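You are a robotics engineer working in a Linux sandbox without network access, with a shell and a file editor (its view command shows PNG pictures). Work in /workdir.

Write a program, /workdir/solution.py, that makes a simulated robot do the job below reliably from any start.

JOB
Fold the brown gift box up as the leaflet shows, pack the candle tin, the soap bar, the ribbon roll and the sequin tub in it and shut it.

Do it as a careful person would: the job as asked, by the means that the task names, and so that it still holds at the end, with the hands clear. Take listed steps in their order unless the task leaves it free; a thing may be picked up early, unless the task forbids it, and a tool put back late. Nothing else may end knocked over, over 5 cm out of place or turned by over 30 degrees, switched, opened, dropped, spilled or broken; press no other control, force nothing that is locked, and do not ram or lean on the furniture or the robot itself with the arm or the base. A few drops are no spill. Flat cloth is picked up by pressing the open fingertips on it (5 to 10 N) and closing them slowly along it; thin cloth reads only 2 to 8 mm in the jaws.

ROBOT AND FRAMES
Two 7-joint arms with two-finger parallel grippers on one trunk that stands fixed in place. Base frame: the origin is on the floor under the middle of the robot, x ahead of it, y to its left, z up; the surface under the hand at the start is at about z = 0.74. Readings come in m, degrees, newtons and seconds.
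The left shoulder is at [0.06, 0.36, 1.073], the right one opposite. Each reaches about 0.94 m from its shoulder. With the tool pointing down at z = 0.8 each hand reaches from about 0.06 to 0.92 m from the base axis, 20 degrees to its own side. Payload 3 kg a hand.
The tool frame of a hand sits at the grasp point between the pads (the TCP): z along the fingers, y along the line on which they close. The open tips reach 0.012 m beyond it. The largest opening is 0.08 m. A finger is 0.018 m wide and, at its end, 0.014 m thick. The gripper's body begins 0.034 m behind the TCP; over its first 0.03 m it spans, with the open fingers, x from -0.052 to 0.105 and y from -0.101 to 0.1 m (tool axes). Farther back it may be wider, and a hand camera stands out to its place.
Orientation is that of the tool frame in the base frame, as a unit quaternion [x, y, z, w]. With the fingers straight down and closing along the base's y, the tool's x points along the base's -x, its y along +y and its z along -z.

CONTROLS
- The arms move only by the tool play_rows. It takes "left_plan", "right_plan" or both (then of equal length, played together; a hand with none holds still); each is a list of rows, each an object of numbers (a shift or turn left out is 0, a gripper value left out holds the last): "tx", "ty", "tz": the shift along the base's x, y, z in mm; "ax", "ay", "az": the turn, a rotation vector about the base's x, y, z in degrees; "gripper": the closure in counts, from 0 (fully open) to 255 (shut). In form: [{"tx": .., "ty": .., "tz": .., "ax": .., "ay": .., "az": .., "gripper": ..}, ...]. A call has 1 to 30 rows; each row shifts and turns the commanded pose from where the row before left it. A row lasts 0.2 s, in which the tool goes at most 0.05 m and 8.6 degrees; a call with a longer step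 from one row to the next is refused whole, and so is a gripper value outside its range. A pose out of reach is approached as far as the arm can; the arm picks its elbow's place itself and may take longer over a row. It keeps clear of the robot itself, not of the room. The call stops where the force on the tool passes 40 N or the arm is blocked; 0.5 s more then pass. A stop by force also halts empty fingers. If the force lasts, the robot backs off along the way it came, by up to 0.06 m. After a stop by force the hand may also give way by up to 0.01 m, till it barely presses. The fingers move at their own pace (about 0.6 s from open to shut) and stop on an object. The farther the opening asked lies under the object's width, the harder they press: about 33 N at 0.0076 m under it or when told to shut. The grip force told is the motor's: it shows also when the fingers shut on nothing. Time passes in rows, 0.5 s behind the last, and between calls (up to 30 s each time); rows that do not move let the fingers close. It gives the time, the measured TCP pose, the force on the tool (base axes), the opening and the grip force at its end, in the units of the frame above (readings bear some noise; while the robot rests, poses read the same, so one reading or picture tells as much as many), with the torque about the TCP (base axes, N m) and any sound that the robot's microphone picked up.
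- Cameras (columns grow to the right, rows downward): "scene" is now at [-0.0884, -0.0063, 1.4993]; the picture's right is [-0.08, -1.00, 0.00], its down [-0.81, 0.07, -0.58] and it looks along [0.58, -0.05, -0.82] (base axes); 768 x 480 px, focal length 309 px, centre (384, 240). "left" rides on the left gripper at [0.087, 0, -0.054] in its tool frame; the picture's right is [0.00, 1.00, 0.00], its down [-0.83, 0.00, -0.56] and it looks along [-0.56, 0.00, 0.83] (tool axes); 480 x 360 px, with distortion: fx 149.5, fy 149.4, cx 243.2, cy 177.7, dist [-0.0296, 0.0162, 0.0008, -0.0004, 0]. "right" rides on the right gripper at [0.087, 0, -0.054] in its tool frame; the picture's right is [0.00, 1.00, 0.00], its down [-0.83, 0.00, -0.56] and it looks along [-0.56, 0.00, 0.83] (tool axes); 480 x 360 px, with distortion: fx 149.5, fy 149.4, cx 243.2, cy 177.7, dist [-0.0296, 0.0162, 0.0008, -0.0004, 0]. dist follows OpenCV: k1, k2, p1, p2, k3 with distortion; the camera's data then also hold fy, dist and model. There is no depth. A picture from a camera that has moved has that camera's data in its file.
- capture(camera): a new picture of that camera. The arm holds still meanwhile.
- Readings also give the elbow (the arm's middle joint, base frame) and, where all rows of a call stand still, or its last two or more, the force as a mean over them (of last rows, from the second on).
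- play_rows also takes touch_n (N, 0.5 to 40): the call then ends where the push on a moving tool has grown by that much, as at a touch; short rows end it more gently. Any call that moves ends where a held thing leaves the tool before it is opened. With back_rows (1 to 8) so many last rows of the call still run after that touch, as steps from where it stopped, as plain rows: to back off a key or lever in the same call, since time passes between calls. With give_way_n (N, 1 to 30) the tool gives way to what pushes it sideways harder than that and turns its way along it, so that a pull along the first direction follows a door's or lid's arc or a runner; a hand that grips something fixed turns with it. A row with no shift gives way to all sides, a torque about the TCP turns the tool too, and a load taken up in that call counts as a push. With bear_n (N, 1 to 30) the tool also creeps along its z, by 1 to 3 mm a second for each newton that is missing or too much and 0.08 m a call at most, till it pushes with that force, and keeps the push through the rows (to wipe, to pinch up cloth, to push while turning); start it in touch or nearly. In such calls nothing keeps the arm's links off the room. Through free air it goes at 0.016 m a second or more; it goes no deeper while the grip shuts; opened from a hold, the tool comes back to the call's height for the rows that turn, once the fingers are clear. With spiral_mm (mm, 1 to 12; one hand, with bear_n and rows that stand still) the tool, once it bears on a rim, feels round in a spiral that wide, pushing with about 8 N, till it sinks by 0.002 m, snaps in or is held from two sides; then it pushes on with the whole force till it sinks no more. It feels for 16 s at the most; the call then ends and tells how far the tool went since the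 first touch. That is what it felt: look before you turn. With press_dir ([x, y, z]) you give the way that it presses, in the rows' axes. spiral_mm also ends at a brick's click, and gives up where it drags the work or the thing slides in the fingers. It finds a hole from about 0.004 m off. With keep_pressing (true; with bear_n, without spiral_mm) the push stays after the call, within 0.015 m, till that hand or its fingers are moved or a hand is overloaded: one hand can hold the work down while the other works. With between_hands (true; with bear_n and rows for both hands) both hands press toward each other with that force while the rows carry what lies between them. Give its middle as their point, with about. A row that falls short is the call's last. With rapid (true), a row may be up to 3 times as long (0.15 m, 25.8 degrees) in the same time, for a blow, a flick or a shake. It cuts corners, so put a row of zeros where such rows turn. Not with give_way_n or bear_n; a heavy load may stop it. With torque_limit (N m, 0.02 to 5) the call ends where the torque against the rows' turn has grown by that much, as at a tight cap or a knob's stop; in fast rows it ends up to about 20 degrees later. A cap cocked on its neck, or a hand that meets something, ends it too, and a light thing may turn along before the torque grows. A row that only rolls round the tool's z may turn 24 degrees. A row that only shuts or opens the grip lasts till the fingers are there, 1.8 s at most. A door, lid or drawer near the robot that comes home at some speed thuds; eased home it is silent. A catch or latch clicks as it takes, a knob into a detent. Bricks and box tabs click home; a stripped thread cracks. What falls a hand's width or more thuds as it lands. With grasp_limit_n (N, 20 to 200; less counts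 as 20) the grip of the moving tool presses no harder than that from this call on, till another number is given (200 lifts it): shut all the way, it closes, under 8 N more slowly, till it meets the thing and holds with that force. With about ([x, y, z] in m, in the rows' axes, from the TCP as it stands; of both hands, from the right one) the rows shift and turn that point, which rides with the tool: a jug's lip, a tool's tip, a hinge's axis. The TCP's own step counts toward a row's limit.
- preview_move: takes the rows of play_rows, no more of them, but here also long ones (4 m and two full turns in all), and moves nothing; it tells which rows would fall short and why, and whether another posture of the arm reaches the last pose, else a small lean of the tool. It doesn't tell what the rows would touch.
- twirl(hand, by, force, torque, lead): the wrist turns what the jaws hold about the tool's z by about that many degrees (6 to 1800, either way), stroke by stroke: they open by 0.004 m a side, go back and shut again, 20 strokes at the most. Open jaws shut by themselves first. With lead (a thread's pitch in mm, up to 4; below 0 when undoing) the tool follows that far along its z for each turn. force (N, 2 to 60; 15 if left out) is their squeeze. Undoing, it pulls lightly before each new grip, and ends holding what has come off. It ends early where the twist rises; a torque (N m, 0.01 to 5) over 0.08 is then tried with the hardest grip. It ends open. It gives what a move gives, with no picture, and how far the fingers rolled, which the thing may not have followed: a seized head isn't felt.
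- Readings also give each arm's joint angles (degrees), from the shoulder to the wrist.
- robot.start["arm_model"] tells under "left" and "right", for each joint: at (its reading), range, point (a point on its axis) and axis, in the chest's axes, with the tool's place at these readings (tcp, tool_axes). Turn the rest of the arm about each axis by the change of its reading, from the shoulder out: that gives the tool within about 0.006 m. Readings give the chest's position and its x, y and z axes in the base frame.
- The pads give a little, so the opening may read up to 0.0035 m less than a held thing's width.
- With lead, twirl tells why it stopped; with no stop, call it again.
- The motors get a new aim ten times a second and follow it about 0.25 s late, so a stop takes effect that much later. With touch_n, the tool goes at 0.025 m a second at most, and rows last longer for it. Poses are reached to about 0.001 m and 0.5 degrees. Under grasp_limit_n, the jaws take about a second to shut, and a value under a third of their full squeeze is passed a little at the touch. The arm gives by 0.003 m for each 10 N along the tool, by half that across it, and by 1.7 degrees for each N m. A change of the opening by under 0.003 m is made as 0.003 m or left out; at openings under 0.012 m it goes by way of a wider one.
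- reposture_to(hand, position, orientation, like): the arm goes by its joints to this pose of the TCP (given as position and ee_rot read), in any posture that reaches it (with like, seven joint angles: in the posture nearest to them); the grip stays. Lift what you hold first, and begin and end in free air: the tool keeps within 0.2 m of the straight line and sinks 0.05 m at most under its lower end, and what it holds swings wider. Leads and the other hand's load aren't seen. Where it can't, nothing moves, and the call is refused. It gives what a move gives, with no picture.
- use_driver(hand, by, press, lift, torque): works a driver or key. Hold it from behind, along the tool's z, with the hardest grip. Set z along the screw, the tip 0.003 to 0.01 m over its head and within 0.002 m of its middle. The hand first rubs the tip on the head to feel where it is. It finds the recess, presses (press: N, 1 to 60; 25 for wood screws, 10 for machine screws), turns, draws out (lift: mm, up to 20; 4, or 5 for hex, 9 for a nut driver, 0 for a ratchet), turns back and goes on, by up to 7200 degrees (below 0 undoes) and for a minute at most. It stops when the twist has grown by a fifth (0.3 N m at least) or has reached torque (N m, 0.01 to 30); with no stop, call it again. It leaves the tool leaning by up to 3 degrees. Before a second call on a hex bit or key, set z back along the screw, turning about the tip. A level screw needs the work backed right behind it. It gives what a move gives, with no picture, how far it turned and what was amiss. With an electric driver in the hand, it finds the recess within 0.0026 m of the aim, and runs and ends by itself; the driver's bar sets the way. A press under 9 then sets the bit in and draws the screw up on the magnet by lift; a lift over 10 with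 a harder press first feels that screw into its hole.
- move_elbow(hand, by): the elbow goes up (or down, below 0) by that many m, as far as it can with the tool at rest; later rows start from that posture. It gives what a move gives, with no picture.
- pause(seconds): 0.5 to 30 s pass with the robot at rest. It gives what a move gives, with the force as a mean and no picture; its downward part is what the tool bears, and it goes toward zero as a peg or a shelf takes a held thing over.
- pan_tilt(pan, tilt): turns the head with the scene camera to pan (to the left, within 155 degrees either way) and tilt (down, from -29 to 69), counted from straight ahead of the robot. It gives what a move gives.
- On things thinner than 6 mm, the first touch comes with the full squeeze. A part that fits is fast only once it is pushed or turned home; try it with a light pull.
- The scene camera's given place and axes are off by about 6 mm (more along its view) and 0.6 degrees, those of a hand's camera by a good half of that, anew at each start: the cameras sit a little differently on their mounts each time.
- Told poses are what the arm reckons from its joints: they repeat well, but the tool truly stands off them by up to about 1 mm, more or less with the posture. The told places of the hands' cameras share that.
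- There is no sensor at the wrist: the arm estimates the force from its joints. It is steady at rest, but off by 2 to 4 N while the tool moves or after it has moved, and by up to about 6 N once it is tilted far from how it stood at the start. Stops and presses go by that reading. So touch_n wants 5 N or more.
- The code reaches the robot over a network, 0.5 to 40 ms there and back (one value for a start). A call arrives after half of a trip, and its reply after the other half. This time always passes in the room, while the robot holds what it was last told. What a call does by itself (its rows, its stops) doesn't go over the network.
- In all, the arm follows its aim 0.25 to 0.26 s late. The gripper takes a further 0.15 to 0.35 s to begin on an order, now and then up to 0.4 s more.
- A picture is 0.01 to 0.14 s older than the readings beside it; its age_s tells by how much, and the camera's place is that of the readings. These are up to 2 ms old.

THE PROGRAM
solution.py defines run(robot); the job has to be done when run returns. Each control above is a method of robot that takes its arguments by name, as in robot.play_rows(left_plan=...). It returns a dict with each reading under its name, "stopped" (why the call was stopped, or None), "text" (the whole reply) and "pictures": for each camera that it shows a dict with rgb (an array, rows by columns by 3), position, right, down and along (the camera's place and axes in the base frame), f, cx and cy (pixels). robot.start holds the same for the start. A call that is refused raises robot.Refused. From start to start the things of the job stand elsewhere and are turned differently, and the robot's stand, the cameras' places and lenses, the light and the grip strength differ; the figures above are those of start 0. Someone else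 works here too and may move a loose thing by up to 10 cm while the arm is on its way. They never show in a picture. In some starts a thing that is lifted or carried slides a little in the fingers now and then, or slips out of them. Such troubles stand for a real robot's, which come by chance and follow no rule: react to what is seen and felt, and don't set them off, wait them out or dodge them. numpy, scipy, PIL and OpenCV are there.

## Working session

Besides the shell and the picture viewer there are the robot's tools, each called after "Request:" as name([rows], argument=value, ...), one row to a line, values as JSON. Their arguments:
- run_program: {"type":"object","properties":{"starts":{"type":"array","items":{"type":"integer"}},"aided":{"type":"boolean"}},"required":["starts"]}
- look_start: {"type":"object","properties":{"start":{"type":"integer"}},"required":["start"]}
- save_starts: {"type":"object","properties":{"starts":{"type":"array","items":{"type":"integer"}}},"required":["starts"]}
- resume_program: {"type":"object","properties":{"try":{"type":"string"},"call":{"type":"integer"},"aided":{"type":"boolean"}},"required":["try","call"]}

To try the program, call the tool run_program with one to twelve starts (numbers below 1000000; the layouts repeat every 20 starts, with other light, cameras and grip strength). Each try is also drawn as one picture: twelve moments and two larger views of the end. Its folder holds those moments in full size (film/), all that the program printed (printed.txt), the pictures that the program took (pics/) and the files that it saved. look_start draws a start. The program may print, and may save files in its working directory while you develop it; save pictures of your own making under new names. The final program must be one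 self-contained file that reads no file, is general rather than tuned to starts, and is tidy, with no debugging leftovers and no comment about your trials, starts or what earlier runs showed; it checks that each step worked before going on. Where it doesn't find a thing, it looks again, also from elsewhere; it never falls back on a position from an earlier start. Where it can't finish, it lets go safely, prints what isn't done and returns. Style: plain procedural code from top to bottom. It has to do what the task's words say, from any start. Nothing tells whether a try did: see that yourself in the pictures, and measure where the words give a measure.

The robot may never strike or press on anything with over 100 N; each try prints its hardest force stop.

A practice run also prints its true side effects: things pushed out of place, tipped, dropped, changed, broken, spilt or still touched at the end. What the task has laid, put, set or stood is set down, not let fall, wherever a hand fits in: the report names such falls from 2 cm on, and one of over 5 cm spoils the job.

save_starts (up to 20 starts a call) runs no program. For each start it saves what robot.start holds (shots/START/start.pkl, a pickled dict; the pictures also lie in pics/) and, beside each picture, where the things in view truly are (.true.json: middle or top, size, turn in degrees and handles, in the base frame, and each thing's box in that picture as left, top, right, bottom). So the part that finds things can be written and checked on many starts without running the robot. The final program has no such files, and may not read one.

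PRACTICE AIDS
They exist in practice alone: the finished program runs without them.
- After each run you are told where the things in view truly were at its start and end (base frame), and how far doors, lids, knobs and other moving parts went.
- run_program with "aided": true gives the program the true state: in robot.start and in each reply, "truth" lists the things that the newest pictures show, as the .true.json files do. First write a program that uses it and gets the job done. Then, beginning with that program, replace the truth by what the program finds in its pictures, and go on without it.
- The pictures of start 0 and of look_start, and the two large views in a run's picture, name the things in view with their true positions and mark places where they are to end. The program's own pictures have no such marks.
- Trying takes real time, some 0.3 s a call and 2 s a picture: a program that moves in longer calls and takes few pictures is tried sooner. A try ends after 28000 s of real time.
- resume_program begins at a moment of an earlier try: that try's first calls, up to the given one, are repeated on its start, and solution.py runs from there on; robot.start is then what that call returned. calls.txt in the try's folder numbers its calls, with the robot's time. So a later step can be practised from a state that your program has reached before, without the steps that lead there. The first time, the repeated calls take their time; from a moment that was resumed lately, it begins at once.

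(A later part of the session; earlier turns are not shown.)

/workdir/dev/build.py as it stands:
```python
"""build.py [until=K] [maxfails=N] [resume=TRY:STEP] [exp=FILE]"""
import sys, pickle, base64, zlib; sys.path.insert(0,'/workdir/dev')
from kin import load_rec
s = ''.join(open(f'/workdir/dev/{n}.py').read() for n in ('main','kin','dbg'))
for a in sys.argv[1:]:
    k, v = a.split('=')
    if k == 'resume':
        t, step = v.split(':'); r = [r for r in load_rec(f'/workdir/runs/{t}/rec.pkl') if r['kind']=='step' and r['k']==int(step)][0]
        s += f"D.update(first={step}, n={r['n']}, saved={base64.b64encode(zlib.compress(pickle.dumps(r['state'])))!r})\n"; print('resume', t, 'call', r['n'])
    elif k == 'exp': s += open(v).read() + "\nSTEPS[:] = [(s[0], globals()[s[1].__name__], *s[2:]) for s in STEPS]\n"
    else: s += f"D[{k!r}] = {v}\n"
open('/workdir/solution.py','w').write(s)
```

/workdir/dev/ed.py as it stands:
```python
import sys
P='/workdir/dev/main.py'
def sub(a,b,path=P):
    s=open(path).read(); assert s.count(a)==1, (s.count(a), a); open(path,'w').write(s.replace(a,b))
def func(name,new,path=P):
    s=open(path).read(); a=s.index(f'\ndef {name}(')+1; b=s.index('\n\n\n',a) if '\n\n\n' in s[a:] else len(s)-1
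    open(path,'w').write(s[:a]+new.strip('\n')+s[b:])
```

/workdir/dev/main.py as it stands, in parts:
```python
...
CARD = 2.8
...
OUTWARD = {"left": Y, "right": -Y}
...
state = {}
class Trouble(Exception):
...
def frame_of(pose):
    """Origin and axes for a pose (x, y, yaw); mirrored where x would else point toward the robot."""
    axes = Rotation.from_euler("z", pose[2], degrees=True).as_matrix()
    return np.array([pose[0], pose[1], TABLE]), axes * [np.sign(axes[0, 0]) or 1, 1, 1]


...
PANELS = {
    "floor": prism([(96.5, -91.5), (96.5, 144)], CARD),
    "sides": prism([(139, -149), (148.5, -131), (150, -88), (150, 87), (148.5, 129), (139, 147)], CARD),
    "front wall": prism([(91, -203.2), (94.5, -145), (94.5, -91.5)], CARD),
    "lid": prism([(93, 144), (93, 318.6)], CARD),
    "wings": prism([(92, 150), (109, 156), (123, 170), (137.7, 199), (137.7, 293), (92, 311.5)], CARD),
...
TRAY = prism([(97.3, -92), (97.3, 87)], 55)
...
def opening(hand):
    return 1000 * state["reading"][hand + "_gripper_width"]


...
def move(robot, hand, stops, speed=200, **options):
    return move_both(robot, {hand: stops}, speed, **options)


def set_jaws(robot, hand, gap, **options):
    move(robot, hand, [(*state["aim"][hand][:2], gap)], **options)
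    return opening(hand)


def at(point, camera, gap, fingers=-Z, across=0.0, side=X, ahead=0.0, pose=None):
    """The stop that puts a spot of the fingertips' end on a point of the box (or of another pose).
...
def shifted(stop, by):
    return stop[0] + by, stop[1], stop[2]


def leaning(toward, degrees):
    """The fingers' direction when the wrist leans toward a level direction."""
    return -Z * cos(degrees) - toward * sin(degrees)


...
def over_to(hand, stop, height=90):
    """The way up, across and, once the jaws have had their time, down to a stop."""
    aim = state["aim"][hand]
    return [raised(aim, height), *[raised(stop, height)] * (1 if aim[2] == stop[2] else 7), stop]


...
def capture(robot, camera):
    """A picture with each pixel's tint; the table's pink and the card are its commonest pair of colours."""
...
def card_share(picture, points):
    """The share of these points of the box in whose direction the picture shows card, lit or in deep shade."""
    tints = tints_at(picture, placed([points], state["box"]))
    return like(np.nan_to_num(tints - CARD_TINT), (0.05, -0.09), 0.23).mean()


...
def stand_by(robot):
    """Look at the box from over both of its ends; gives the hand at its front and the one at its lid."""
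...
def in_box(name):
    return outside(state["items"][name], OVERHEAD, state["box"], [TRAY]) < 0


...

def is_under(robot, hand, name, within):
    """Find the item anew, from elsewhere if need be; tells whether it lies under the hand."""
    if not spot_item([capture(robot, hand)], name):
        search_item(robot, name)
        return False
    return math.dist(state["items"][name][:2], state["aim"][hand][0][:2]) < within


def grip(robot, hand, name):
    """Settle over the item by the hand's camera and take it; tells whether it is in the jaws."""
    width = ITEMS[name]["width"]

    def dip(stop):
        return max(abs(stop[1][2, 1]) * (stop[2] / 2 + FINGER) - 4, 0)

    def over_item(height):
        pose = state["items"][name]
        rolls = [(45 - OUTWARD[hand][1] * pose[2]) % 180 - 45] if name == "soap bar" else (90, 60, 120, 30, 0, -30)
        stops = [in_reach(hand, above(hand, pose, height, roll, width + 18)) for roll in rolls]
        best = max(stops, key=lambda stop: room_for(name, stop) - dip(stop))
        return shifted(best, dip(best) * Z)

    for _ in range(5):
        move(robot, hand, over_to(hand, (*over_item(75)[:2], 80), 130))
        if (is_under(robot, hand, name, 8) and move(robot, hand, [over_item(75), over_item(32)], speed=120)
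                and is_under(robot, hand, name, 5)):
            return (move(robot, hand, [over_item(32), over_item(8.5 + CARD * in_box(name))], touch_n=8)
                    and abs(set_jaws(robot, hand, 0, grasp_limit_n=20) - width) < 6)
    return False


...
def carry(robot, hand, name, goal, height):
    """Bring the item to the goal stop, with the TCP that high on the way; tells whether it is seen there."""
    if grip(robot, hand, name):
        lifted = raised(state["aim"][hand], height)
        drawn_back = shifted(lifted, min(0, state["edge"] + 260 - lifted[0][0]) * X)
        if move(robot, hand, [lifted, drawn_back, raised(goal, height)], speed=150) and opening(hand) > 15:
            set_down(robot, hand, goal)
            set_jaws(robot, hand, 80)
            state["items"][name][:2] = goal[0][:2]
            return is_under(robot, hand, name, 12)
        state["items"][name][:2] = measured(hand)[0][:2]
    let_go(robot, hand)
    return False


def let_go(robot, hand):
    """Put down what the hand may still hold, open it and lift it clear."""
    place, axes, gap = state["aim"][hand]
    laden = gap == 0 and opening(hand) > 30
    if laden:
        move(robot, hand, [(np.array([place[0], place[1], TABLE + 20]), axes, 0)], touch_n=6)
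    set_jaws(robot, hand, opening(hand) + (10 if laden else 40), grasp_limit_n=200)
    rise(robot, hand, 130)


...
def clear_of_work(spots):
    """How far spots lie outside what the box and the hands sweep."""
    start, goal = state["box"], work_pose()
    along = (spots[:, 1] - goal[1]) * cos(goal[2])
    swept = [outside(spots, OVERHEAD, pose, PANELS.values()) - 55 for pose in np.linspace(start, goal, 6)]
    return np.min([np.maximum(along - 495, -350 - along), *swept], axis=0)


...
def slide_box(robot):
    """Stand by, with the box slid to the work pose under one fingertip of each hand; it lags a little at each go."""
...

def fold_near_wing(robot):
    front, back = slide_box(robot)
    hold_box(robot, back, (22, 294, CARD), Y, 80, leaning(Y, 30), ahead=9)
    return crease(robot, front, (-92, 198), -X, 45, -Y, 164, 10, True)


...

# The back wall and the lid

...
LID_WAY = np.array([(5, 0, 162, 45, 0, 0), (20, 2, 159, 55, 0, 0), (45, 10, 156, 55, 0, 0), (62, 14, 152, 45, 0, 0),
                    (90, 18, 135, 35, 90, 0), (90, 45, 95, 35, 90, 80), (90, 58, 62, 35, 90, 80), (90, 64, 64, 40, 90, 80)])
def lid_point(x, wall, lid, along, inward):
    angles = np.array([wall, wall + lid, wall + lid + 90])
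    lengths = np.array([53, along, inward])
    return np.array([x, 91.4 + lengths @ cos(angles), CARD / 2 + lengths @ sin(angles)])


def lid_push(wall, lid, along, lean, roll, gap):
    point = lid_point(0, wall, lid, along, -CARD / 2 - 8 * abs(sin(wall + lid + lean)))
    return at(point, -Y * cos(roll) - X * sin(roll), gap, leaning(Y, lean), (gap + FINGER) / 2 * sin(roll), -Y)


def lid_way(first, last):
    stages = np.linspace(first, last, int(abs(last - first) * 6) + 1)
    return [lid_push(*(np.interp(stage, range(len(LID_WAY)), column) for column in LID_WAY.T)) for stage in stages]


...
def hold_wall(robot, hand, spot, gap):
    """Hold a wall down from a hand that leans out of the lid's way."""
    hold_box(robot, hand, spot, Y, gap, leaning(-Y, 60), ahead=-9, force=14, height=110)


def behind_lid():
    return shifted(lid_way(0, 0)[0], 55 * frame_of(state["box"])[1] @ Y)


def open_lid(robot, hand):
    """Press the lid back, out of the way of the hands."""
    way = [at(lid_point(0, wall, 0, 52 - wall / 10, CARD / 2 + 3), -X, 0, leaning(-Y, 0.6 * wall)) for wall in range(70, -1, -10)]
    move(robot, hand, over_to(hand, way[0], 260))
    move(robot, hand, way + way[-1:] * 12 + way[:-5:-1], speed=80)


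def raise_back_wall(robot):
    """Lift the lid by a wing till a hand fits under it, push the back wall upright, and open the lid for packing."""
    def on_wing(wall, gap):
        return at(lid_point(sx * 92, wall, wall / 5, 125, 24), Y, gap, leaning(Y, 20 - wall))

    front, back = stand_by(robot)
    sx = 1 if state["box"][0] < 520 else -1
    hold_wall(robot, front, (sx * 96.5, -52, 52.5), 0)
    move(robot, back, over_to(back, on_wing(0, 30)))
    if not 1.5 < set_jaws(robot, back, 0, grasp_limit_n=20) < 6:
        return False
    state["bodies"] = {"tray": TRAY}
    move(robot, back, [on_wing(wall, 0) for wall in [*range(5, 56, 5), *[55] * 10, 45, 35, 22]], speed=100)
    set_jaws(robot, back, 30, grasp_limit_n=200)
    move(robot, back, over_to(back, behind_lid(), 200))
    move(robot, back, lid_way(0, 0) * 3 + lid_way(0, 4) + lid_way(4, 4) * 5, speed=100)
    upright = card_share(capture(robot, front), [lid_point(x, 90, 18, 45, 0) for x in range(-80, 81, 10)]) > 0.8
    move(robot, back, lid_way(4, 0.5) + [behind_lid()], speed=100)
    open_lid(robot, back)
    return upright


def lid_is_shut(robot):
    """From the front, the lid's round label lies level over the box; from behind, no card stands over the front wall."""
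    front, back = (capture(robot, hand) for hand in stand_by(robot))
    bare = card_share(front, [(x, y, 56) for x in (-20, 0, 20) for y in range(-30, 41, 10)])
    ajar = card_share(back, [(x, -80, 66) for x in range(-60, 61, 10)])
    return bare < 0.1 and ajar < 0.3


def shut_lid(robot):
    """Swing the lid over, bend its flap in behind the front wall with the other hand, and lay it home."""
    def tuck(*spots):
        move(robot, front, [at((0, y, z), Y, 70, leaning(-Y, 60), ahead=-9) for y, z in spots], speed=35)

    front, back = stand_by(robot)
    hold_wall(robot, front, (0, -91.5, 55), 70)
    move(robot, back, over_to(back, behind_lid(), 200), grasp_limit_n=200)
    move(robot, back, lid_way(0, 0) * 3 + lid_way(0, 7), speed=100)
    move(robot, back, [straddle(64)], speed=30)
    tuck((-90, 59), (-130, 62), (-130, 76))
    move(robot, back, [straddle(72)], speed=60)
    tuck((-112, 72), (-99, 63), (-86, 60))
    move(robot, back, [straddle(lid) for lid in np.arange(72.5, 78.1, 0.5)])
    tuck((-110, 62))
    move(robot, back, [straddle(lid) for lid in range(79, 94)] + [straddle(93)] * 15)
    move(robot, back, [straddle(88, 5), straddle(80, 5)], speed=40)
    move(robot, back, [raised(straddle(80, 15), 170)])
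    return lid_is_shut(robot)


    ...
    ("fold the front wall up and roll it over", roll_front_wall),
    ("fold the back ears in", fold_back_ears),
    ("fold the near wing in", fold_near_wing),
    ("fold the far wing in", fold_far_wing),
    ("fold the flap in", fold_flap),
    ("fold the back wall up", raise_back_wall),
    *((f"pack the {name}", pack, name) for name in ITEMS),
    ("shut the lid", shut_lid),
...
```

```bash
cd /workdir; dev/py - <<'E'
from ed import *
sub('''def is_under(robot, hand, name, within):''','''def is_under(robot, hand, name):''')
sub('''state["aim"][hand][0][:2]) < within''','''state["aim"][hand][0][:2]) < 12''')
sub('''return is_under(robot, hand, name, 12)''','''return is_under(robot, hand, name)''')
sub('''        if (is_under(robot, hand, name, 8) and move(robot, hand, [over_item(75), over_item(32)], speed=120)
                and is_under(robot, hand, name, 5)):
            return (move(robot, hand, [over_item(32), over_item(8.5 + CARD * in_box(name))], touch_n=8)
                    and abs(set_jaws(robot, hand, 0, grasp_limit_n=20) - width) < 6)
''','''        if is_under(robot, hand, name):
            way = [over_item(height) for height in (75, 32, 8.5 + CARD * in_box(name))]
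            if move(robot, hand, way[:2], speed=120) and is_under(robot, hand, name):
                return move(robot, hand, way[1:], touch_n=8) and abs(set_jaws(robot, hand, 0, grasp_limit_n=20) - width) < 6
''')
sub('laden = gap == 0 and opening(hand) > 30','laden = gap == 0 and set_jaws(robot, hand, 0) > 30')
sub('along - 495','along - 510')
func('lid_way','''
def swing_lid(robot, hand, last, farther=0):
    """Push the lid from behind up to that stage of LID_WAY, so much farther from its crease; gives the way taken."""
    columns = (LID_WAY + [0, 0, farther, 0, 0, 0]).T
    way = [lid_push(*(np.interp(stage, range(len(LID_WAY)), column) for column in columns))
           for stage in np.linspace(0, last, 6 * last + 1)]
    behind = shifted(way[0], (70 - farther) * frame_of(state["box"])[1] @ Y)
    move(robot, hand, over_to(hand, behind, 200), grasp_limit_n=200)
    move(robot, hand, way[:1] * 3 + way, speed=100)
    return [behind, *way]
''')
sub('''def behind_lid():
    return shifted(lid_way(0, 0)[0], 55 * frame_of(state["box"])[1] @ Y)


''','')
func('open_lid','''
def open_lid(robot, hand):
    """Press the lid back onto the table, where its flaps can be creased and the tray is open to the hands."""
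    way = [at(lid_point(0, wall, 0, 52 - wall / 10, CARD / 2 + 3), -X, 0, leaning(-Y, 0.6 * wall)) for wall in range(70, -1, -10)]
    move(robot, hand, over_to(hand, way[0], 260))
    move(robot, hand, way + way[-1:] * 12 + way[:-5:-1], speed=80)
    state["bodies"].update({name: PANELS[name] for name in ("floor", "lid", "wings", "flap")})
''')
func('raise_back_wall','''
def raise_back_wall(robot):
    """Tip the tray over the back crease, which lifts the lid enough for a hand under it, and push the wall upright."""
    def on_front_wall(tilt, gap):
        return at(91.4 * Y + Rotation.from_rotvec(-tilt * X, degrees=True).apply((0, -180, 34)), -X, gap, leaning(Y, tilt))

    front, back = slide_box(robot)
    move(robot, back, [shifted(state["aim"][back], 100 * OUTWARD[back])])
    move(robot, front, over_to(front, on_front_wall(0, 40)))
    if not 6 < set_jaws(robot, front, 0, grasp_limit_n=20) < 12:
        return False
    state["bodies"] = {"tray": TRAY}
    move(robot, front, [on_front_wall(tilt, 0) for tilt in [*range(5, 50, 5), *[50] * 15, *range(45, -1, -5)]], speed=100)
    set_jaws(robot, front, 40, grasp_limit_n=200)
    stand_by(robot)
    hold_wall(robot, front, (96.5 if state["box"][0] < 520 else -96.5, -52, 52.5), 0)
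    way = swing_lid(robot, back, 4, farther=45)
    upright = card_share(capture(robot, front), [lid_point(x, 90, 18, 45, 0) for x in range(-80, 81, 10)]) > 0.8
    move(robot, back, way[-1:] * 5 + way[::-1], speed=100)
    open_lid(robot, back)
    return upright
''')
sub('''    move(robot, back, over_to(back, behind_lid(), 200), grasp_limit_n=200)
    move(robot, back, lid_way(0, 0) * 3 + lid_way(0, 7), speed=100)
''','''    state["bodies"] = {"tray": TRAY}
    swing_lid(robot, back, 7)
''')
sub('''    ("fold the back wall up", raise_back_wall),
''','')
sub('''    ("fold the back ears in", fold_back_ears),
''','''    ("fold the back ears in", fold_back_ears),
    ("fold the back wall up", raise_back_wall),
''')
s=open(P).read()
a=s.index('def fold_near_wing'); b=s.index('# The back wall and the lid')
blk=s[a:b]; s=s[:a]+s[b:]
s=s.replace('def lid_is_shut',blk+'def lid_is_shut')
open(P,'w').write(s)
E
diff dev/old/v084.py dev/main.py | wc -l; cat dev/kin.py | head -70; for n in 125 127 134 122 129 130; do ls -d runs/08[45]_start$n; done
```

```text
141
import numpy as np, pickle
from scipy.spatial.transform import Rotation
DH = [(0,333,0),(0,0,-90),(0,316,90),(82.5,0,90),(-82.5,384,-90),(0,0,90),(88,0,90)]
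LIM = np.radians([[-164,164],[-99,99],[-164,164],[6,174],[-164,164],[-33,179],[-209,119]])
SG = np.array([1,1,1,-1,1,-1,1]); OFF = np.radians([0,0,0,0,0,180,45])
MIR = np.diag([1.,-1,1])
def frames(q):
    T = np.eye(4); T[:3,3] = (60,-360,740); out = []
    for (a,d,al),t in zip(DH, SG*q+OFF):
        ca,sa = np.cos(np.radians(al)),np.sin(np.radians(al)); c,s = np.cos(t),np.sin(t)
        T = T@np.array([[c,-s,0,a],[s*ca,c*ca,-sa,-sa*d],[s*sa,c*sa,ca,ca*d],[0,0,0,1]]); out.append(T)
    E = np.eye(4); E[:3,:3] = Rotation.from_euler('z',135,degrees=True).as_matrix(); E[2,3] = 207
    out.append(T@E); return out
def toR(h, p, R):
    return (p, R) if h=='right' else (MIR@p, MIR@R@MIR)
def fk(h, q):
    T = frames(q)[-1]; return toR(h, T[:3,3], T[:3,:3])
def jac(Ts):
    p = Ts[-1][:3,3]
    return np.array([[*np.cross(T[:3,2], p-T[:3,3])/1000, *T[:3,2]] for T in Ts[:7]]).T*SG
def load_rec(path):
    out = []
    with open(path,'rb') as f:
        while True:
            try: out.append(pickle.load(f))
            except Exception: return out
def ik(h, q, p, R, pull=0.0, Q0=np.radians([0,0,0,90,0,73,-45]), iters=6):
    p, R = toR(h, p, R); q = q.copy()
    for i in range(iters):
        Ts = frames(q); J = jac(Ts)
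        e = np.r_[(p-Ts[-1][:3,3])/1000, Rotation.from_matrix(R@Ts[-1][:3,:3].T).as_rotvec()]
        if i and np.abs(e).max() < 1e-4: break
        P = J.T@np.linalg.inv(J@J.T+1e-4*np.eye(6))
        dq = P@e
        if i == 0: dq += (np.eye(7)-P@J)@(Q0-q)*pull
        q = np.clip(q+dq, LIM[:,0], LIM[:,1])
    return q, np.linalg.norm(e[:3])*1000
def seg(a,b,r,n): return [(*(np.array(a)+(np.array(b)-np.array(a))*t), r) for t in np.linspace(0,1,n)]
SPH = {
 2: seg((0,0,-200),(0,0,-60),58,4)+seg((82,0,0),(82,55,0),56,2),
 3: seg((0,0,0),(0,0,55),56,2)+seg((-82,70,0),(-82,120,0),56,2),
 4: seg((0,0,-260),(0,10,-200),55,3)+seg((0,45,-160),(0,88,-70),36,4)+seg((0,85,-30),(0,75,5),45,2),
 5: seg((0,0,5),(45,0,5),48,2)+seg((88,-10,0),(88,40,0),44,3),
 7: seg((0,0,-170),(0,0,-125),44,3)+seg((0,-78,-58),(0,78,-58),23,8)+seg((0,-78,-82),(0,78,-82),24,8)+seg((-34,-70,-60),(-34,70,-60),19,7)+seg((50,0,-80),(88,0,-68),18,3)+seg((0,0,0),(0,0,-25),16,2),
}
SPH = {k: np.array(v,float) for k,v in SPH.items()}
def spheres(h, q):
    Ts = frames(q); P = np.vstack([S[:,:3]@Ts[k][:3,:3].T+Ts[k][:3,3] for k,S in SPH.items()])
    return (P if h=='right' else P@MIR)
RAD = np.concatenate([S[:,3] for S in SPH.values()]); NAME = [f'{k+1}.{i}' for k,S in SPH.items() for i in range(len(S))]
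def clearance(ql, qr):
    A, B = spheres('left', ql), spheres('right', qr)
    D = np.linalg.norm(A[:,None]-B[None],axis=2)-RAD[:,None]-RAD[None]
    i, j = np.unravel_index(D.argmin(), D.shape)
    return D[i,j], NAME[i], NAME[j]
runs/085_start125
runs/085_start127
runs/084_start134
runs/085_start122
runs/085_start129
runs/085_start130
```

```bash
cd /workdir; python3 dev/build.py maxfails=6; python3 -c "import ast;ast.parse(open('solution.py').read())"
```

```text
(no output)
```

Request:
run_program(starts=[107,102,114,117,109,105], aided=true)

```text
start 107: the program ran to its end; ended at 1075 s after 641 calls; force stops 0; side effects: none; picture: runs/094_start107/film.png
truly, at the start (base frame, m): brown gift box middle [0.684, -0.043, 0.741], turned -18.0 degrees; candle tin middle [0.676, -0.326, 0.753], turned 0.0 degrees; brown gift box inside top [0.685, -0.041, 0.743], turned -18.0 degrees; soap bar middle [0.706, -0.418, 0.752], turned -162.0 degrees; ribbon roll middle [0.678, 0.436, 0.75], turned 160.0 degrees; sequin tub middle [0.639, 0.35, 0.752], turned 156.0 degrees; brown gift box left lid wing middle [0.648, 0.215, 0.741], turned to 0.0 degrees (shut 90.0, open 0.0); brown gift box lid middle [0.754, 0.178, 0.741], turned to 0.0 degrees (shut 90.0, open 0.0); brown gift box left back ear middle [0.602, 0.106, 0.741], turned to 0.0 degrees (shut 90.0, open 0.0); brown gift box inner wall middle [0.631, -0.212, 0.741], turned to -0.0 degrees (shut 90.0, open 0.0); brown gift box lid flap middle [0.787, 0.281, 0.741], turned to 0.0 degrees (shut 90.0, open 0.0); brown gift box wall top middle [0.64, -0.184, 0.741], turned to -0.0 degrees (shut 90.0, open 0.0); brown gift box back wall middle [0.72, 0.07, 0.741], turned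 to -0.0 degrees (shut 90.0, open 0.0); brown gift box left front ear middle [0.532, -0.118, 0.741], turned to -0.0 degrees (shut 90.0, open 0.0); brown gift box front wall middle [0.649, -0.156, 0.741], turned to -0.0 degrees (shut 90.0, open 0.0); brown gift box right lid wing middle [0.863, 0.147, 0.741], turned to 0.0 degrees (shut 90.0, open 0.0)
truly, at the end (base frame, m): brown gift box middle [0.633, -0.062, 0.741], turned 1.0 degrees; candle tin middle [0.666, -0.091, 0.756], turned 30.0 degrees; brown gift box inside top [0.633, -0.06, 0.743], turned 1.0 degrees; soap bar middle [0.595, -0.091, 0.755], turned -90.0 degrees; ribbon roll middle [0.667, -0.026, 0.753], turned 161.0 degrees; sequin tub middle [0.815, 0.482, 0.761], turned 91.0 degrees; brown gift box wall top middle [0.634, -0.15, 0.795], turned to 88.6 degrees (shut 90.0, open 0.0); brown gift box front wall middle [0.634, -0.154, 0.768], turned to 89.5 degrees (shut 90.0, open 0.0); brown gift box inner wall middle [0.634, -0.147, 0.769], turned to 90.7 degrees (shut 90.0, open 0.0); brown gift box left side middle [0.536, -0.063, 0.768], turned to 90.3 degrees (shut 90.0, open 0.0); brown gift box right side middle [0.729, -0.061, 0.768], turned to 90.8 degrees (shut 90.0, open 0.0); brown gift box left back ear middle [0.565, 0.026, 0.768], turned to 90.0 degrees (shut 90.0, open 0.0); brown gift box right back ear middle [0.698, 0.027, 0.768], turned to 90.0 degrees (shut 90.0, open 0.0); brown gift box lid flap middle [0.629, 0.26, 0.765], turned to 77.4 degrees (shut 90.0, open 0.0); brown gift box back wall middle [0.631, 0.056, 0.742], turned to 0.0 degrees (shut 90.0, open 0.0); brown gift box right lid wing middle [0.723, 0.174, 0.763], turned to 88.3 degrees (shut 90.0, open 0.0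)
truly, parts that move: brown gift box left lid wing turns from 90 (shut) to 0 (open) degrees: 0 at the start, -0.8 to 157.6 on the way, 90.9 at the end; brown gift box lid turns from 90 (shut) to 0 (open) degrees: 0 at the start, -1.3 to 17.7 on the way, 0.5 at the end; brown gift box left back ear turns from 90 (shut) to 0 (open) degrees: 0 at the start, -67 to 159.5 on the way, 90 at the end; brown gift box inner wall turns from 90 (shut) to 0 (open) degrees: -0 at the start, -0 to 109 on the way, 90.7 at the end; brown gift box lid flap turns from 90 (shut) to 0 (open) degrees: 0 at the start, 0 to 132.9 on the way, 77.4 at the end; brown gift box wall top turns from 90 (shut) to 0 (open) degrees: -0 at the start, -0 to 97.7 on the way, 88.6 at the end; brown gift box back wall turns from 90 (shut) to 0 (open) degrees: -0 at the start, -0.2 to 34.3 on the way, 0 at the end; brown gift box left front ear turns from 90 (shut) to 0 (open) degrees: -0 at the start, -67.1 to 158.2 on the way, 89.6 at the end
Could not pack the sequin tub: its check failed. Not done: pack the sequin tub; shut the lid

start 102: the program ran to its end; ended at 1025 s after 565 calls; force stops 0; side effects: none; picture: runs/094_start102/film.png
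truly, at the start (base frame, m): brown gift box middle [0.493, 0.062, 0.741], turned 149.0 degrees; candle tin middle [0.646, -0.44, 0.753], turned 39.0 degrees; brown gift box inside top [0.493, 0.06, 0.743], turned 149.0 degrees; soap bar middle [0.425, -0.457, 0.752], turned -109.0 degrees; ribbon roll middle [0.559, 0.32, 0.75], turned -39.0 degrees; sequin tub middle [0.451, 0.365, 0.752], turned 15.0 degrees; brown gift box inner wall middle [0.586, 0.213, 0.741], turned to -0.0 degrees (shut 90.0, open 0.0); brown gift box wall top middle [0.57, 0.188, 0.741], turned to -0.0 degrees (shut 90.0, open 0.0); brown gift box left back ear middle [0.538, -0.103, 0.741], turned to 0.0 degrees (shut 90.0, open 0.0); brown gift box front wall middle [0.555, 0.163, 0.741], turned to -0.0 degrees (shut 90.0, open 0.0); brown gift box left lid wing middle [0.468, -0.198, 0.741], turned to 0.0 degrees (shut 90.0, open 0.0); brown gift box right front ear middle [0.449, 0.226, 0.741], turned to 0.0 degrees (shut 90.0, open 0.0); brown gift box left front ear middle [0.66, 0.098, 0.741], turned to -0.0 degrees (shut 90.0, open 0.0); brown gift box left side middle [0.599, -0.002, 0.741], turned to -0.0 degrees (shut 90.0, open 0.0); brown gift box back wall middle [0.432, -0.04, 0.741], turned to -0.0 degrees (shut 90.0, open 0.0); brown gift box lid middle [0.373, -0.136, 0.741], turned to 0.0 degrees (shut 90.0, open 0.0)
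truly, at the end (base frame, m): brown gift box wall top middle [0.447, 0.114, 0.795], turned to 86.7 degrees (shut 90.0, open 0.0); brown gift box front wall middle [0.447, 0.117, 0.768], turned to 89.5 degrees (shut 90.0, open 0.0); brown gift box inner wall middle [0.447, 0.11, 0.769], turned to 92.5 degrees (shut 90.0, open 0.0); brown gift box lid middle [0.446, 0.018, 0.792], turned to 93.9 degrees (shut 90.0, open 0.0); brown gift box left side middle [0.543, 0.024, 0.768], turned to 90.0 degrees (shut 90.0, open 0.0); brown gift box right lid wing middle [0.354, 0.022, 0.771], turned to 90.4 degrees (shut 90.0, open 0.0); brown gift box right side middle [0.35, 0.026, 0.768], turned to 90.4 degrees (shut 90.0, open 0.0); brown gift box back wall middle [0.445, -0.067, 0.768], turned to 87.7 degrees (shut 90.0, open 0.0)
truly, parts that move: brown gift box inner wall turns from 90 (shut) to 0 (open) degrees: -0 at the start, -0 to 109 on the way, 92.5 at the end; brown gift box wall top turns from 90 (shut) to 0 (open) degrees: -0 at the start, -0 to 97.2 on the way, 86.7 at the end; brown gift box left back ear turns from 90 (shut) to 0 (open) degrees: 0 at the start, -68.7 to 160 on the way, 89.5 at the end; brown gift box front wall turns from 90 (shut) to 0 (open) degrees: -0 at the start, -0 to 90.4 on the way, 89.5 at the end; brown gift box left lid wing turns from 90 (shut) to 0 (open) degrees: 0 at the start, 0 to 159.7 on the way, 89.1 at the end; brown gift box right front ear turns from 90 (shut) to 0 (open) degrees: 0 at the start, -68.5 to 154.9 on the way, 89.6 at the end; brown gift box left front ear turns from 90 (shut) to 0 (open) degrees: -0 at the start, -68.7 to 155.6 on the way, 89.6 at the end; brown gift box left side turns from 90 (shut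) to 0 (open) degrees: -0 at the start, -0 to 157.9 on the way, 90 at the end
The box is folded, packed and shut.

start 114: the program ran to its end; ended at 1043 s after 572 calls; force stops 0; side effects: none; picture: runs/094_start114/film.png
truly, at the start (base frame, m): brown gift box middle [0.643, 0.041, 0.741], turned 28.0 degrees; candle tin middle [0.842, -0.303, 0.753], turned -137.0 degrees; brown gift box inside top [0.643, 0.042, 0.743], turned 28.0 degrees; soap bar middle [0.64, -0.457, 0.752], turned -13.0 degrees; ribbon roll middle [0.597, 0.484, 0.75], turned -75.0 degrees; sequin tub middle [0.722, 0.419, 0.752], turned -93.0 degrees; brown gift box lid middle [0.534, 0.244, 0.741], turned to 0.0 degrees (shut 90.0, open 0.0); brown gift box lid flap middle [0.482, 0.34, 0.741], turned to 0.0 degrees (shut 90.0, open 0.0); brown gift box left lid wing middle [0.433, 0.194, 0.741], turned to 0.0 degrees (shut 90.0, open 0.0); brown gift box left front ear middle [0.591, -0.121, 0.741], turned to -0.0 degrees (shut 90.0, open 0.0); brown gift box right lid wing middle [0.631, 0.301, 0.741], turned to 0.0 degrees (shut 90.0, open 0.0); brown gift box back wall middle [0.587, 0.145, 0.741], turned to -0.0 degrees (shut 90.0, open 0.0); brown gift box left side middle [0.535, -0.018, 0.741], turned to 0.0 degrees (shut 90.0, open 0.0); brown gift box left back ear middle [0.479, 0.086, 0.741], turned to 0.0 degrees (shut 90.0, open 0.0); brown gift box right back ear middle [0.696, 0.203, 0.741], turned to 0.0 degrees (shut 90.0, open 0.0); brown gift box wall top middle [0.714, -0.09, 0.741], turned to -0.0 degrees (shut 90.0, open 0.0)
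truly, at the end (base frame, m): brown gift box wall top middle [0.592, -0.144, 0.795], turned to 86.1 degrees (shut 90.0, open 0.0); brown gift box front wall middle [0.592, -0.147, 0.768], turned to 89.5 degrees (shut 90.0, open 0.0); brown gift box inner wall middle [0.592, -0.14, 0.769], turned to 93.1 degrees (shut 90.0, open 0.0); brown gift box lid flap middle [0.592, -0.136, 0.772], turned to 87.2 degrees (shut 90.0, open 0.0); brown gift box lid middle [0.592, -0.048, 0.794], turned to 92.6 degrees (shut 90.0, open 0.0); brown gift box left lid wing middle [0.5, -0.052, 0.773], turned to 89.9 degrees (shut 90.0, open 0.0); brown gift box right side middle [0.688, -0.055, 0.768], turned to 90.3 degrees (shut 90.0, open 0.0); brown gift box left side middle [0.495, -0.056, 0.768], turned to 90.0 degrees (shut 90.0, open 0.0); brown gift box back wall middle [0.591, 0.037, 0.768], turned to 87.6 degrees (shut 90.0, open 0.0); gift box leaflet middle [0.977, 0.073, 0.873], turned -87.0 degrees
truly, parts that move: brown gift box lid turns from 90 (shut) to 0 (open) degrees: 0 at the start, -1.3 to 92.6 on the way, 92.6 at the end; brown gift box lid flap turns from 90 (shut) to 0 (open) degrees: 0 at the start, 0 to 133.9 on the way, 87.2 at the end; brown gift box left lid wing turns from 90 (shut) to 0 (open) degrees: 0 at the start, -0.3 to 160 on the way, 89.9 at the end; brown gift box left front ear turns from 90 (shut) to 0 (open) degrees: -0 at the start, -69.1 to 157.7 on the way, 89.6 at the end; brown gift box right lid wing turns from 90 (shut) to 0 (open) degrees: 0 at the start, 0 to 156 on the way, 88.8 at the end; brown gift box back wall turns from 90 (shut) to 0 (open) degrees: -0 at the start, -0.3 to 90.5 on the way, 87.6 at the end; brown gift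 box left side turns from 90 (shut) to 0 (open) degrees: 0 at the start, -0.8 to 158 on the way, 90 at the end; brown gift box left back ear turns from 90 (shut) to 0 (open) degrees: 0 at the start, -69.1 to 158.6 on the way, 89.5 at the end
The box is folded, packed and shut.

start 117: the program ran to its end; ended at 1035 s after 568 calls; force stops 0; side effects: none; picture: runs/094_start117/film.png
truly, at the start (base frame, m): brown gift box middle [0.442, 0.016, 0.741], turned -3.0 degrees; candle tin middle [0.344, -0.355, 0.753], turned 4.0 degrees; brown gift box inside top [0.442, 0.017, 0.743], turned -3.0 degrees; soap bar middle [0.635, -0.272, 0.752], turned 105.0 degrees; ribbon roll middle [0.364, 0.415, 0.75], turned 76.0 degrees; sequin tub middle [0.593, 0.411, 0.752], turned 85.0 degrees; brown gift box inner wall middle [0.433, -0.162, 0.741], turned to -0.0 degrees (shut 90.0, open 0.0); brown gift box right front ear middle [0.559, -0.108, 0.741], turned to -0.0 degrees (shut 90.0, open 0.0); brown gift box wall top middle [0.435, -0.132, 0.741], turned to -0.0 degrees (shut 90.0, open 0.0); brown gift box right lid wing middle [0.566, 0.245, 0.741], turned to 0.0 degrees (shut 90.0, open 0.0); brown gift box lid middle [0.453, 0.247, 0.741], turned to 0.0 degrees (shut 90.0, open 0.0); brown gift box front wall middle [0.436, -0.102, 0.741], turned to -0.0 degrees (shut 90.0, open 0.0); brown gift box lid flap middle [0.458, 0.355, 0.741], turned to 0.0 degrees (shut 90.0, open 0.0); brown gift box back wall middle [0.447, 0.134, 0.741], turned to -0.0 degrees (shut 90.0, open 0.0); brown gift box right back ear middle [0.57, 0.127, 0.741], turned to 0.0 degrees (shut 90.0, open 0.0); brown gift box left lid wing middle [0.34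, 0.256, 0.741], turned to 0.0 degrees (shut 90.0, open 0.0)
truly, at the end (base frame, m): brown gift box wall top middle [0.354, -0.095, 0.795], turned to 87.8 degrees (shut 90.0, open 0.0); brown gift box front wall middle [0.354, -0.099, 0.768], turned to 89.5 degrees (shut 90.0, open 0.0); brown gift box inner wall middle [0.354, -0.091, 0.769], turned to 91.4 degrees (shut 90.0, open 0.0); brown gift box lid flap middle [0.354, -0.087, 0.771], turned to 87.1 degrees (shut 90.0, open 0.0); brown gift box lid middle [0.353, 0.0, 0.794], turned to 92.6 degrees (shut 90.0, open 0.0); brown gift box left lid wing middle [0.262, -0.004, 0.773], turned to 90.8 degrees (shut 90.0, open 0.0); brown gift box right side middle [0.45, -0.006, 0.768], turned to 89.9 degrees (shut 90.0, open 0.0); brown gift box left side middle [0.257, -0.008, 0.768], turned to 90.4 degrees (shut 90.0, open 0.0); brown gift box back wall middle [0.352, 0.086, 0.768], turned to 87.6 degrees (shut 90.0, open 0.0); gift box leaflet middle [0.747, 0.094, 0.873], turned -80.0 degrees
truly, parts that move: brown gift box inner wall turns from 90 (shut) to 0 (open) degrees: -0 at the start, -0 to 109.1 on the way, 91.4 at the end; brown gift box right front ear turns from 90 (shut) to 0 (open) degrees: -0 at the start, -69.9 to 157.2 on the way, 89.6 at the end; brown gift box wall top turns from 90 (shut) to 0 (open) degrees: -0 at the start, -0 to 97.3 on the way, 87.8 at the end; brown gift box right lid wing turns from 90 (shut) to 0 (open) degrees: 0 at the start, 0 to 159.4 on the way, 88.8 at the end; brown gift box lid turns from 90 (shut) to 0 (open) degrees: 0 at the start, -1.3 to 92.6 on the way, 92.6 at the end; brown gift box front wall turns from 90 (shut) to 0 (open) degrees: -0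 at the start, -0 to 90.1 on the way, 89.5 at the end; brown gift box lid flap turns from 90 (shut) to 0 (open) degrees: 0 at the start, 0 to 135.3 on the way, 87.1 at the end; brown gift box back wall turns from 90 (shut) to 0 (open) degrees: -0 at the start, -0.2 to 90.5 on the way, 87.6 at the end
The box is folded, packed and shut.

start 109: the program ran to its end; ended at 1119 s after 649 calls; force stops 0; side effects: candle tin was let fall 5 cm into its place; picture: runs/094_start109/film.png
truly, at the start (base frame, m): brown gift box middle [0.554, -0.063, 0.741], turned 167.0 degrees; candle tin middle [0.618, -0.514, 0.753], turned -13.0 degrees; brown gift box inside top [0.554, -0.065, 0.743], turned 167.0 degrees; soap bar middle [0.401, -0.49, 0.752], turned 167.0 degrees; ribbon roll middle [0.372, 0.219, 0.75], turned 139.0 degrees; sequin tub middle [0.421, 0.382, 0.752], turned -159.0 degrees; brown gift box lid flap middle [0.481, -0.395, 0.741], turned to 0.0 degrees (shut 90.0, open 0.0); brown gift box lid middle [0.504, -0.289, 0.741], turned to 0.0 degrees (shut 90.0, open 0.0); brown gift box right lid wing middle [0.393, -0.268, 0.741], turned to 0.0 degrees (shut 90.0, open 0.0); brown gift box inner wall middle [0.593, 0.11, 0.741], turned to -0.0 degrees (shut 90.0, open 0.0); brown gift box left lid wing middle [0.613, -0.317, 0.741], turned to 0.0 degrees (shut 90.0, open 0.0); brown gift box wall top middle [0.587, 0.081, 0.741], turned to -0.0 degrees (shut 90.0, open 0.0); brown gift box front wall middle [0.58, 0.052, 0.741], turned to -0.0 degrees (shut 90.0, open 0.0); brown gift box right front ear middle [0.46, 0.078, 0.741], turned to -0.0 degrees (shut 90.0, open 0.0); brown gift box back wall middle [0.529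, -0.179, 0.741], turned to -0.0 degrees (shut 90.0, open 0.0); brown gift box left front ear middle [0.7, 0.025, 0.741], turned to -0.0 degrees (shut 90.0, open 0.0)
truly, at the end (base frame, m): brown gift box middle [0.398, 0.005, 0.741], turned 179.0 degrees; candle tin middle [0.615, -0.516, 0.767], turned -70.0 degrees; brown gift box inside top [0.398, 0.004, 0.743], turned 179.0 degrees; soap bar middle [0.403, -0.525, 0.752], turned -90.0 degrees; ribbon roll middle [0.52, 0.366, 0.75], turned 138.0 degrees; sequin tub middle [0.421, 0.382, 0.752], turned -159.0 degrees; brown gift box lid flap middle [0.394, -0.317, 0.763], turned to 78.3 degrees (shut 90.0, open 0.0); brown gift box left lid wing middle [0.487, -0.23, 0.762], turned to 88.9 degrees (shut 90.0, open 0.0); brown gift box lid middle [0.395, -0.226, 0.742], turned to 0.1 degrees (shut 90.0, open 0.0); brown gift box right lid wing middle [0.303, -0.228, 0.762], turned to 89.6 degrees (shut 90.0, open 0.0); brown gift box wall top middle [0.399, 0.094, 0.795], turned to 88.3 degrees (shut 90.0, open 0.0); brown gift box front wall middle [0.399, 0.097, 0.768], turned to 89.5 degrees (shut 90.0, open 0.0); brown gift box back wall middle [0.397, -0.113, 0.742], turned to 0.0 degrees (shut 90.0, open 0.0); brown gift box left back ear middle [0.464, -0.084, 0.768], turned to 90.0 degrees (shut 90.0, open 0.0); brown gift box inner wall middle [0.399, 0.09, 0.769], turned to 90.9 degrees (shut 90.0, open 0.0)
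truly, parts that move: brown gift box lid flap turns from 90 (shut) to 0 (open) degrees: 0 at the start, 0 to 134.2 on the way, 78.3 at the end; brown gift box lid turns from 90 (shut) to 0 (open) degrees: 0 at the start, -1.3 to 17.2 on the way, 0.1 at the end; brown gift box right lid wing turns from 90 (shut) to 0 (open) degrees: 0 at the start, 0 to 157.4 on the way, 89.6 at the end; brown gift box inner wall turns from 90 (shut) to 0 (open) degrees: -0 at the start, -0 to 109.7 on the way, 90.9 at the end; brown gift box left lid wing turns from 90 (shut) to 0 (open) degrees: 0 at the start, 0 to 160.1 on the way, 88.9 at the end; brown gift box wall top turns from 90 (shut) to 0 (open) degrees: -0 at the start, -0 to 97.4 on the way, 88.3 at the end; brown gift box front wall turns from 90 (shut) to 0 (open) degrees: -0 at the start, -0 to 90.2 on the way, 89.5 at the end; brown gift box right front ear turns from 90 (shut) to 0 (open) degrees: -0 at the start, -69.2 to 156.5 on the way, 89.6 at the end
Could not pack the candle tin: its check failed. Not done: pack the candle tin; pack the soap bar; pack the ribbon roll; pack the sequin tub; shut the lid

start 105: the program ran to its end; ended at 1018 s after 575 calls; force stops 1, the hardest at 40 N; side effects: none; picture: runs/094_start105/film.png
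truly, at the start (base frame, m): brown gift box middle [0.616, 0.009, 0.741], turned 7.0 degrees; candle tin middle [0.635, -0.414, 0.753], turned -136.0 degrees; brown gift box inside top [0.616, 0.011, 0.743], turned 7.0 degrees; soap bar middle [0.65, -0.315, 0.752], turned 157.0 degrees; ribbon roll middle [0.73, 0.382, 0.75], turned 144.0 degrees; sequin tub middle [0.745, 0.465, 0.752], turned 106.0 degrees; brown gift box lid flap middle [0.576, 0.347, 0.741], turned to 0.0 degrees (shut 90.0, open 0.0); brown gift box lid middle [0.588, 0.239, 0.741], turned to 0.0 degrees (shut 90.0, open 0.0); brown gift box left front ear middle [0.508, -0.122, 0.741], turned to -0.0 degrees (shut 90.0, open 0.0); brown gift box right lid wing middle [0.7, 0.256, 0.741], turned to 0.0 degrees (shut 90.0, open 0.0); brown gift box inner wall middle [0.637, -0.167, 0.741], turned to -0.0 degrees (shut 90.0, open 0.0); brown gift box wall top middle [0.634, -0.138, 0.741], turned to -0.0 degrees (shut 90.0, open 0.0); brown gift box left lid wing middle [0.476, 0.229, 0.741], turned to 0.0 degrees (shut 90.0, open 0.0); brown gift box front wall middle [0.63, -0.108, 0.741], turned to -0.0 degrees (shut 90.0, open 0.0); brown gift box back wall middle [0.602, 0.127, 0.741], turned to -0.0 degrees (shut 90.0, open 0.0); brown gift box left side middle [0.494, -0.005, 0.741], turned to -0.0 degrees (shut 90.0, open 0.0)
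truly, at the end (base frame, m): brown gift box wall top middle [0.593, -0.146, 0.795], turned to 87.6 degrees (shut 90.0, open 0.0); brown gift box front wall middle [0.593, -0.149, 0.768], turned to 89.5 degrees (shut 90.0, open 0.0); brown gift box inner wall middle [0.593, -0.142, 0.769], turned to 91.6 degrees (shut 90.0, open 0.0); brown gift box lid middle [0.592, -0.05, 0.793], turned to 93.1 degrees (shut 90.0, open 0.0); brown gift box right side middle [0.689, -0.057, 0.768], turned to 90.1 degrees (shut 90.0, open 0.0); brown gift box left side middle [0.496, -0.058, 0.768], turned to 91.4 degrees (shut 90.0, open 0.0); brown gift box back wall middle [0.592, 0.035, 0.768], turned to 87.7 degrees (shut 90.0, open 0.0); gift box leaflet middle [1.014, -0.064, 0.873], turned -91.0 degrees
truly, parts that move: brown gift box lid flap turns from 90 (shut) to 0 (open) degrees: 0 at the start, 0 to 132.8 on the way, 86.7 at the end; brown gift box lid turns from 90 (shut) to 0 (open) degrees: 0 at the start, -1.4 to 93.1 on the way, 93.1 at the end; brown gift box left front ear turns from 90 (shut) to 0 (open) degrees: -0 at the start, -71 to 157.3 on the way, 89.6 at the end; brown gift box right lid wing turns from 90 (shut) to 0 (open) degrees: 0 at the start, 0 to 156.5 on the way, 88.2 at the end; brown gift box inner wall turns from 90 (shut) to 0 (open) degrees: -0 at the start, -0 to 109.4 on the way, 91.6 at the end; brown gift box wall top turns from 90 (shut) to 0 (open) degrees: -0 at the start, -0 to 97.6 on the way, 87.6 at the end; brown gift box left lid wing turns from 90 (shut) to 0 (open) degrees: 0 at the start, -0.2 to 160.1 on the way, 91.1 at the end; brown gift box front wall turns from 90 (shut) to 0 (open) degrees: -0 at the start, -0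 to 90.4 on the way, 89.5 at the end
The box is folded, packed and shut.
```

```bash
cd /workdir; dev/brief.sh 094 | cut -c1-220 | head -120
```

```text
## 094_start102
== end {top: 86.7, fw: 89.5, in: 92.5, flap: 85.9, Lfe: 89.6, Rfe: 89.6, lid: 93.9, Lw: 89.1, Ls: 90.0, Rw: 90.4, Rs: 90.4, bw: 87.7} shares 1.00 0.00 0.00 CLR {'13': (2, '6.4', '5.7')}
## 094_start105
== 6 fold_side 1
   == FAILED
== 8 fold_front_ears
   172 set_jaws t=291 r [116.4 -119.7 43.7] F[-0.5 2.3 0.7] w=2.9 (hold F[-0.1 -0.6 1.3]) Rfe=-25 Rs=83 | r[4 50 15 87 -12 52 -93]
   !! ['stopped in row 1 (left hand): the force on the tool passed its limit at 40 N (the readings are from after the stop); the commanded pose is now
== 19 shut_lid
   track2 moved 7.3 pose [593.2 -57.5 -0.0] err [0.9 0.1 -0.4] Rw=88 flap=87 in=92 lid=93 top=88
== end {top: 87.6, fw: 89.5, in: 91.6, flap: 86.7, Rfe: 89.6, Lfe: 89.6, lid: 93.1, Rw: 88.2, Rs: 90.1, Lw: 91.1, Ls: 91.4, bw: 87.7} shares 1.00 0.00 0.00 CLR {}
## 094_start107
== 6 fold_side 1
   == FAILED
== 18 pack sequin tub
   == FAILED
   == FAILED
   == FAILED
   == FAILED
   == FAILED
== end {top: 88.6, fw: 89.5, in: 90.7, Lfe: 89.6, Rfe: 89.6, Ls: 90.3, Rs: 90.8, Lbe: 90.0, Rbe: 90.0, flap: 77.4, bw: 0.0, Rw: 88.3} shares 1.00 CLR {'13': (3, '5.7', '6.3')}
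## 094_start109
== 15 pack candle tin
   == FAILED
   spot candle tin False
   spot candle tin False
   spot candle tin False
   spot candle tin False
   spot candle tin False
   spot candle tin False
   spot candle tin False
   spot candle tin False
   spot candle tin False
   spot candle tin False
   == FAILED
   spot candle tin False
   spot candle tin False
   spot candle tin False
   spot candle tin False
   spot candle tin False
   spot candle tin False
   spot candle tin False
   spot candle tin False
   spot candle tin False
   spot candle tin False
   == FAILED
   spot candle tin False
   spot candle tin False
   spot candle tin False
   spot candle tin False
   spot candle tin False
   spot candle tin False
   spot candle tin False
   spot candle tin False
   spot candle tin False
   spot candle tin False
   == FAILED
   spot candle tin False
   spot candle tin False
   spot candle tin False
   spot candle tin False
   spot candle tin False
   spot candle tin False
   spot candle tin False
   spot candle tin False
   spot candle tin False
   spot candle tin False
   == FAILED
== end {flap: 78.3, Lw: 88.9, lid: 0.1, Rw: 89.6, top: 88.3, Lfe: 89.6, fw: 89.5, bw: 0.0, Lbe: 90.0, in: 90.9} shares 1.00 CLR {'13': (1, '6.4', '5.7')}
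## 094_start114
== 18 pack sequin tub
   == FAILED
   spot sequin tub False
== end {top: 86.1, fw: 89.5, in: 93.1, flap: 87.2, Rfe: 89.6, Lfe: 89.6, lid: 92.6, Rw: 88.8, Lw: 89.9, Rs: 90.3, Ls: 90.0, bw: 87.6} shares 1.00 0.00 0.00 CLR {}
## 094_start117
== 4 put_aside sequin tub
   spot sequin tub False
== 12 fold_near_wing
   track2 moved 10.7 pose [353.0 -5.5 1.6] err [0.8 -1.1 -0.3]
== end {top: 87.8, fw: 89.5, in: 91.4, flap: 87.1, Rfe: 89.6, Lfe: 89.6, lid: 92.6, Rw: 88.8, Lw: 90.8, Rs: 89.9, Ls: 90.4, bw: 87.6} shares 1.00 0.00 0.00 CLR {}
```

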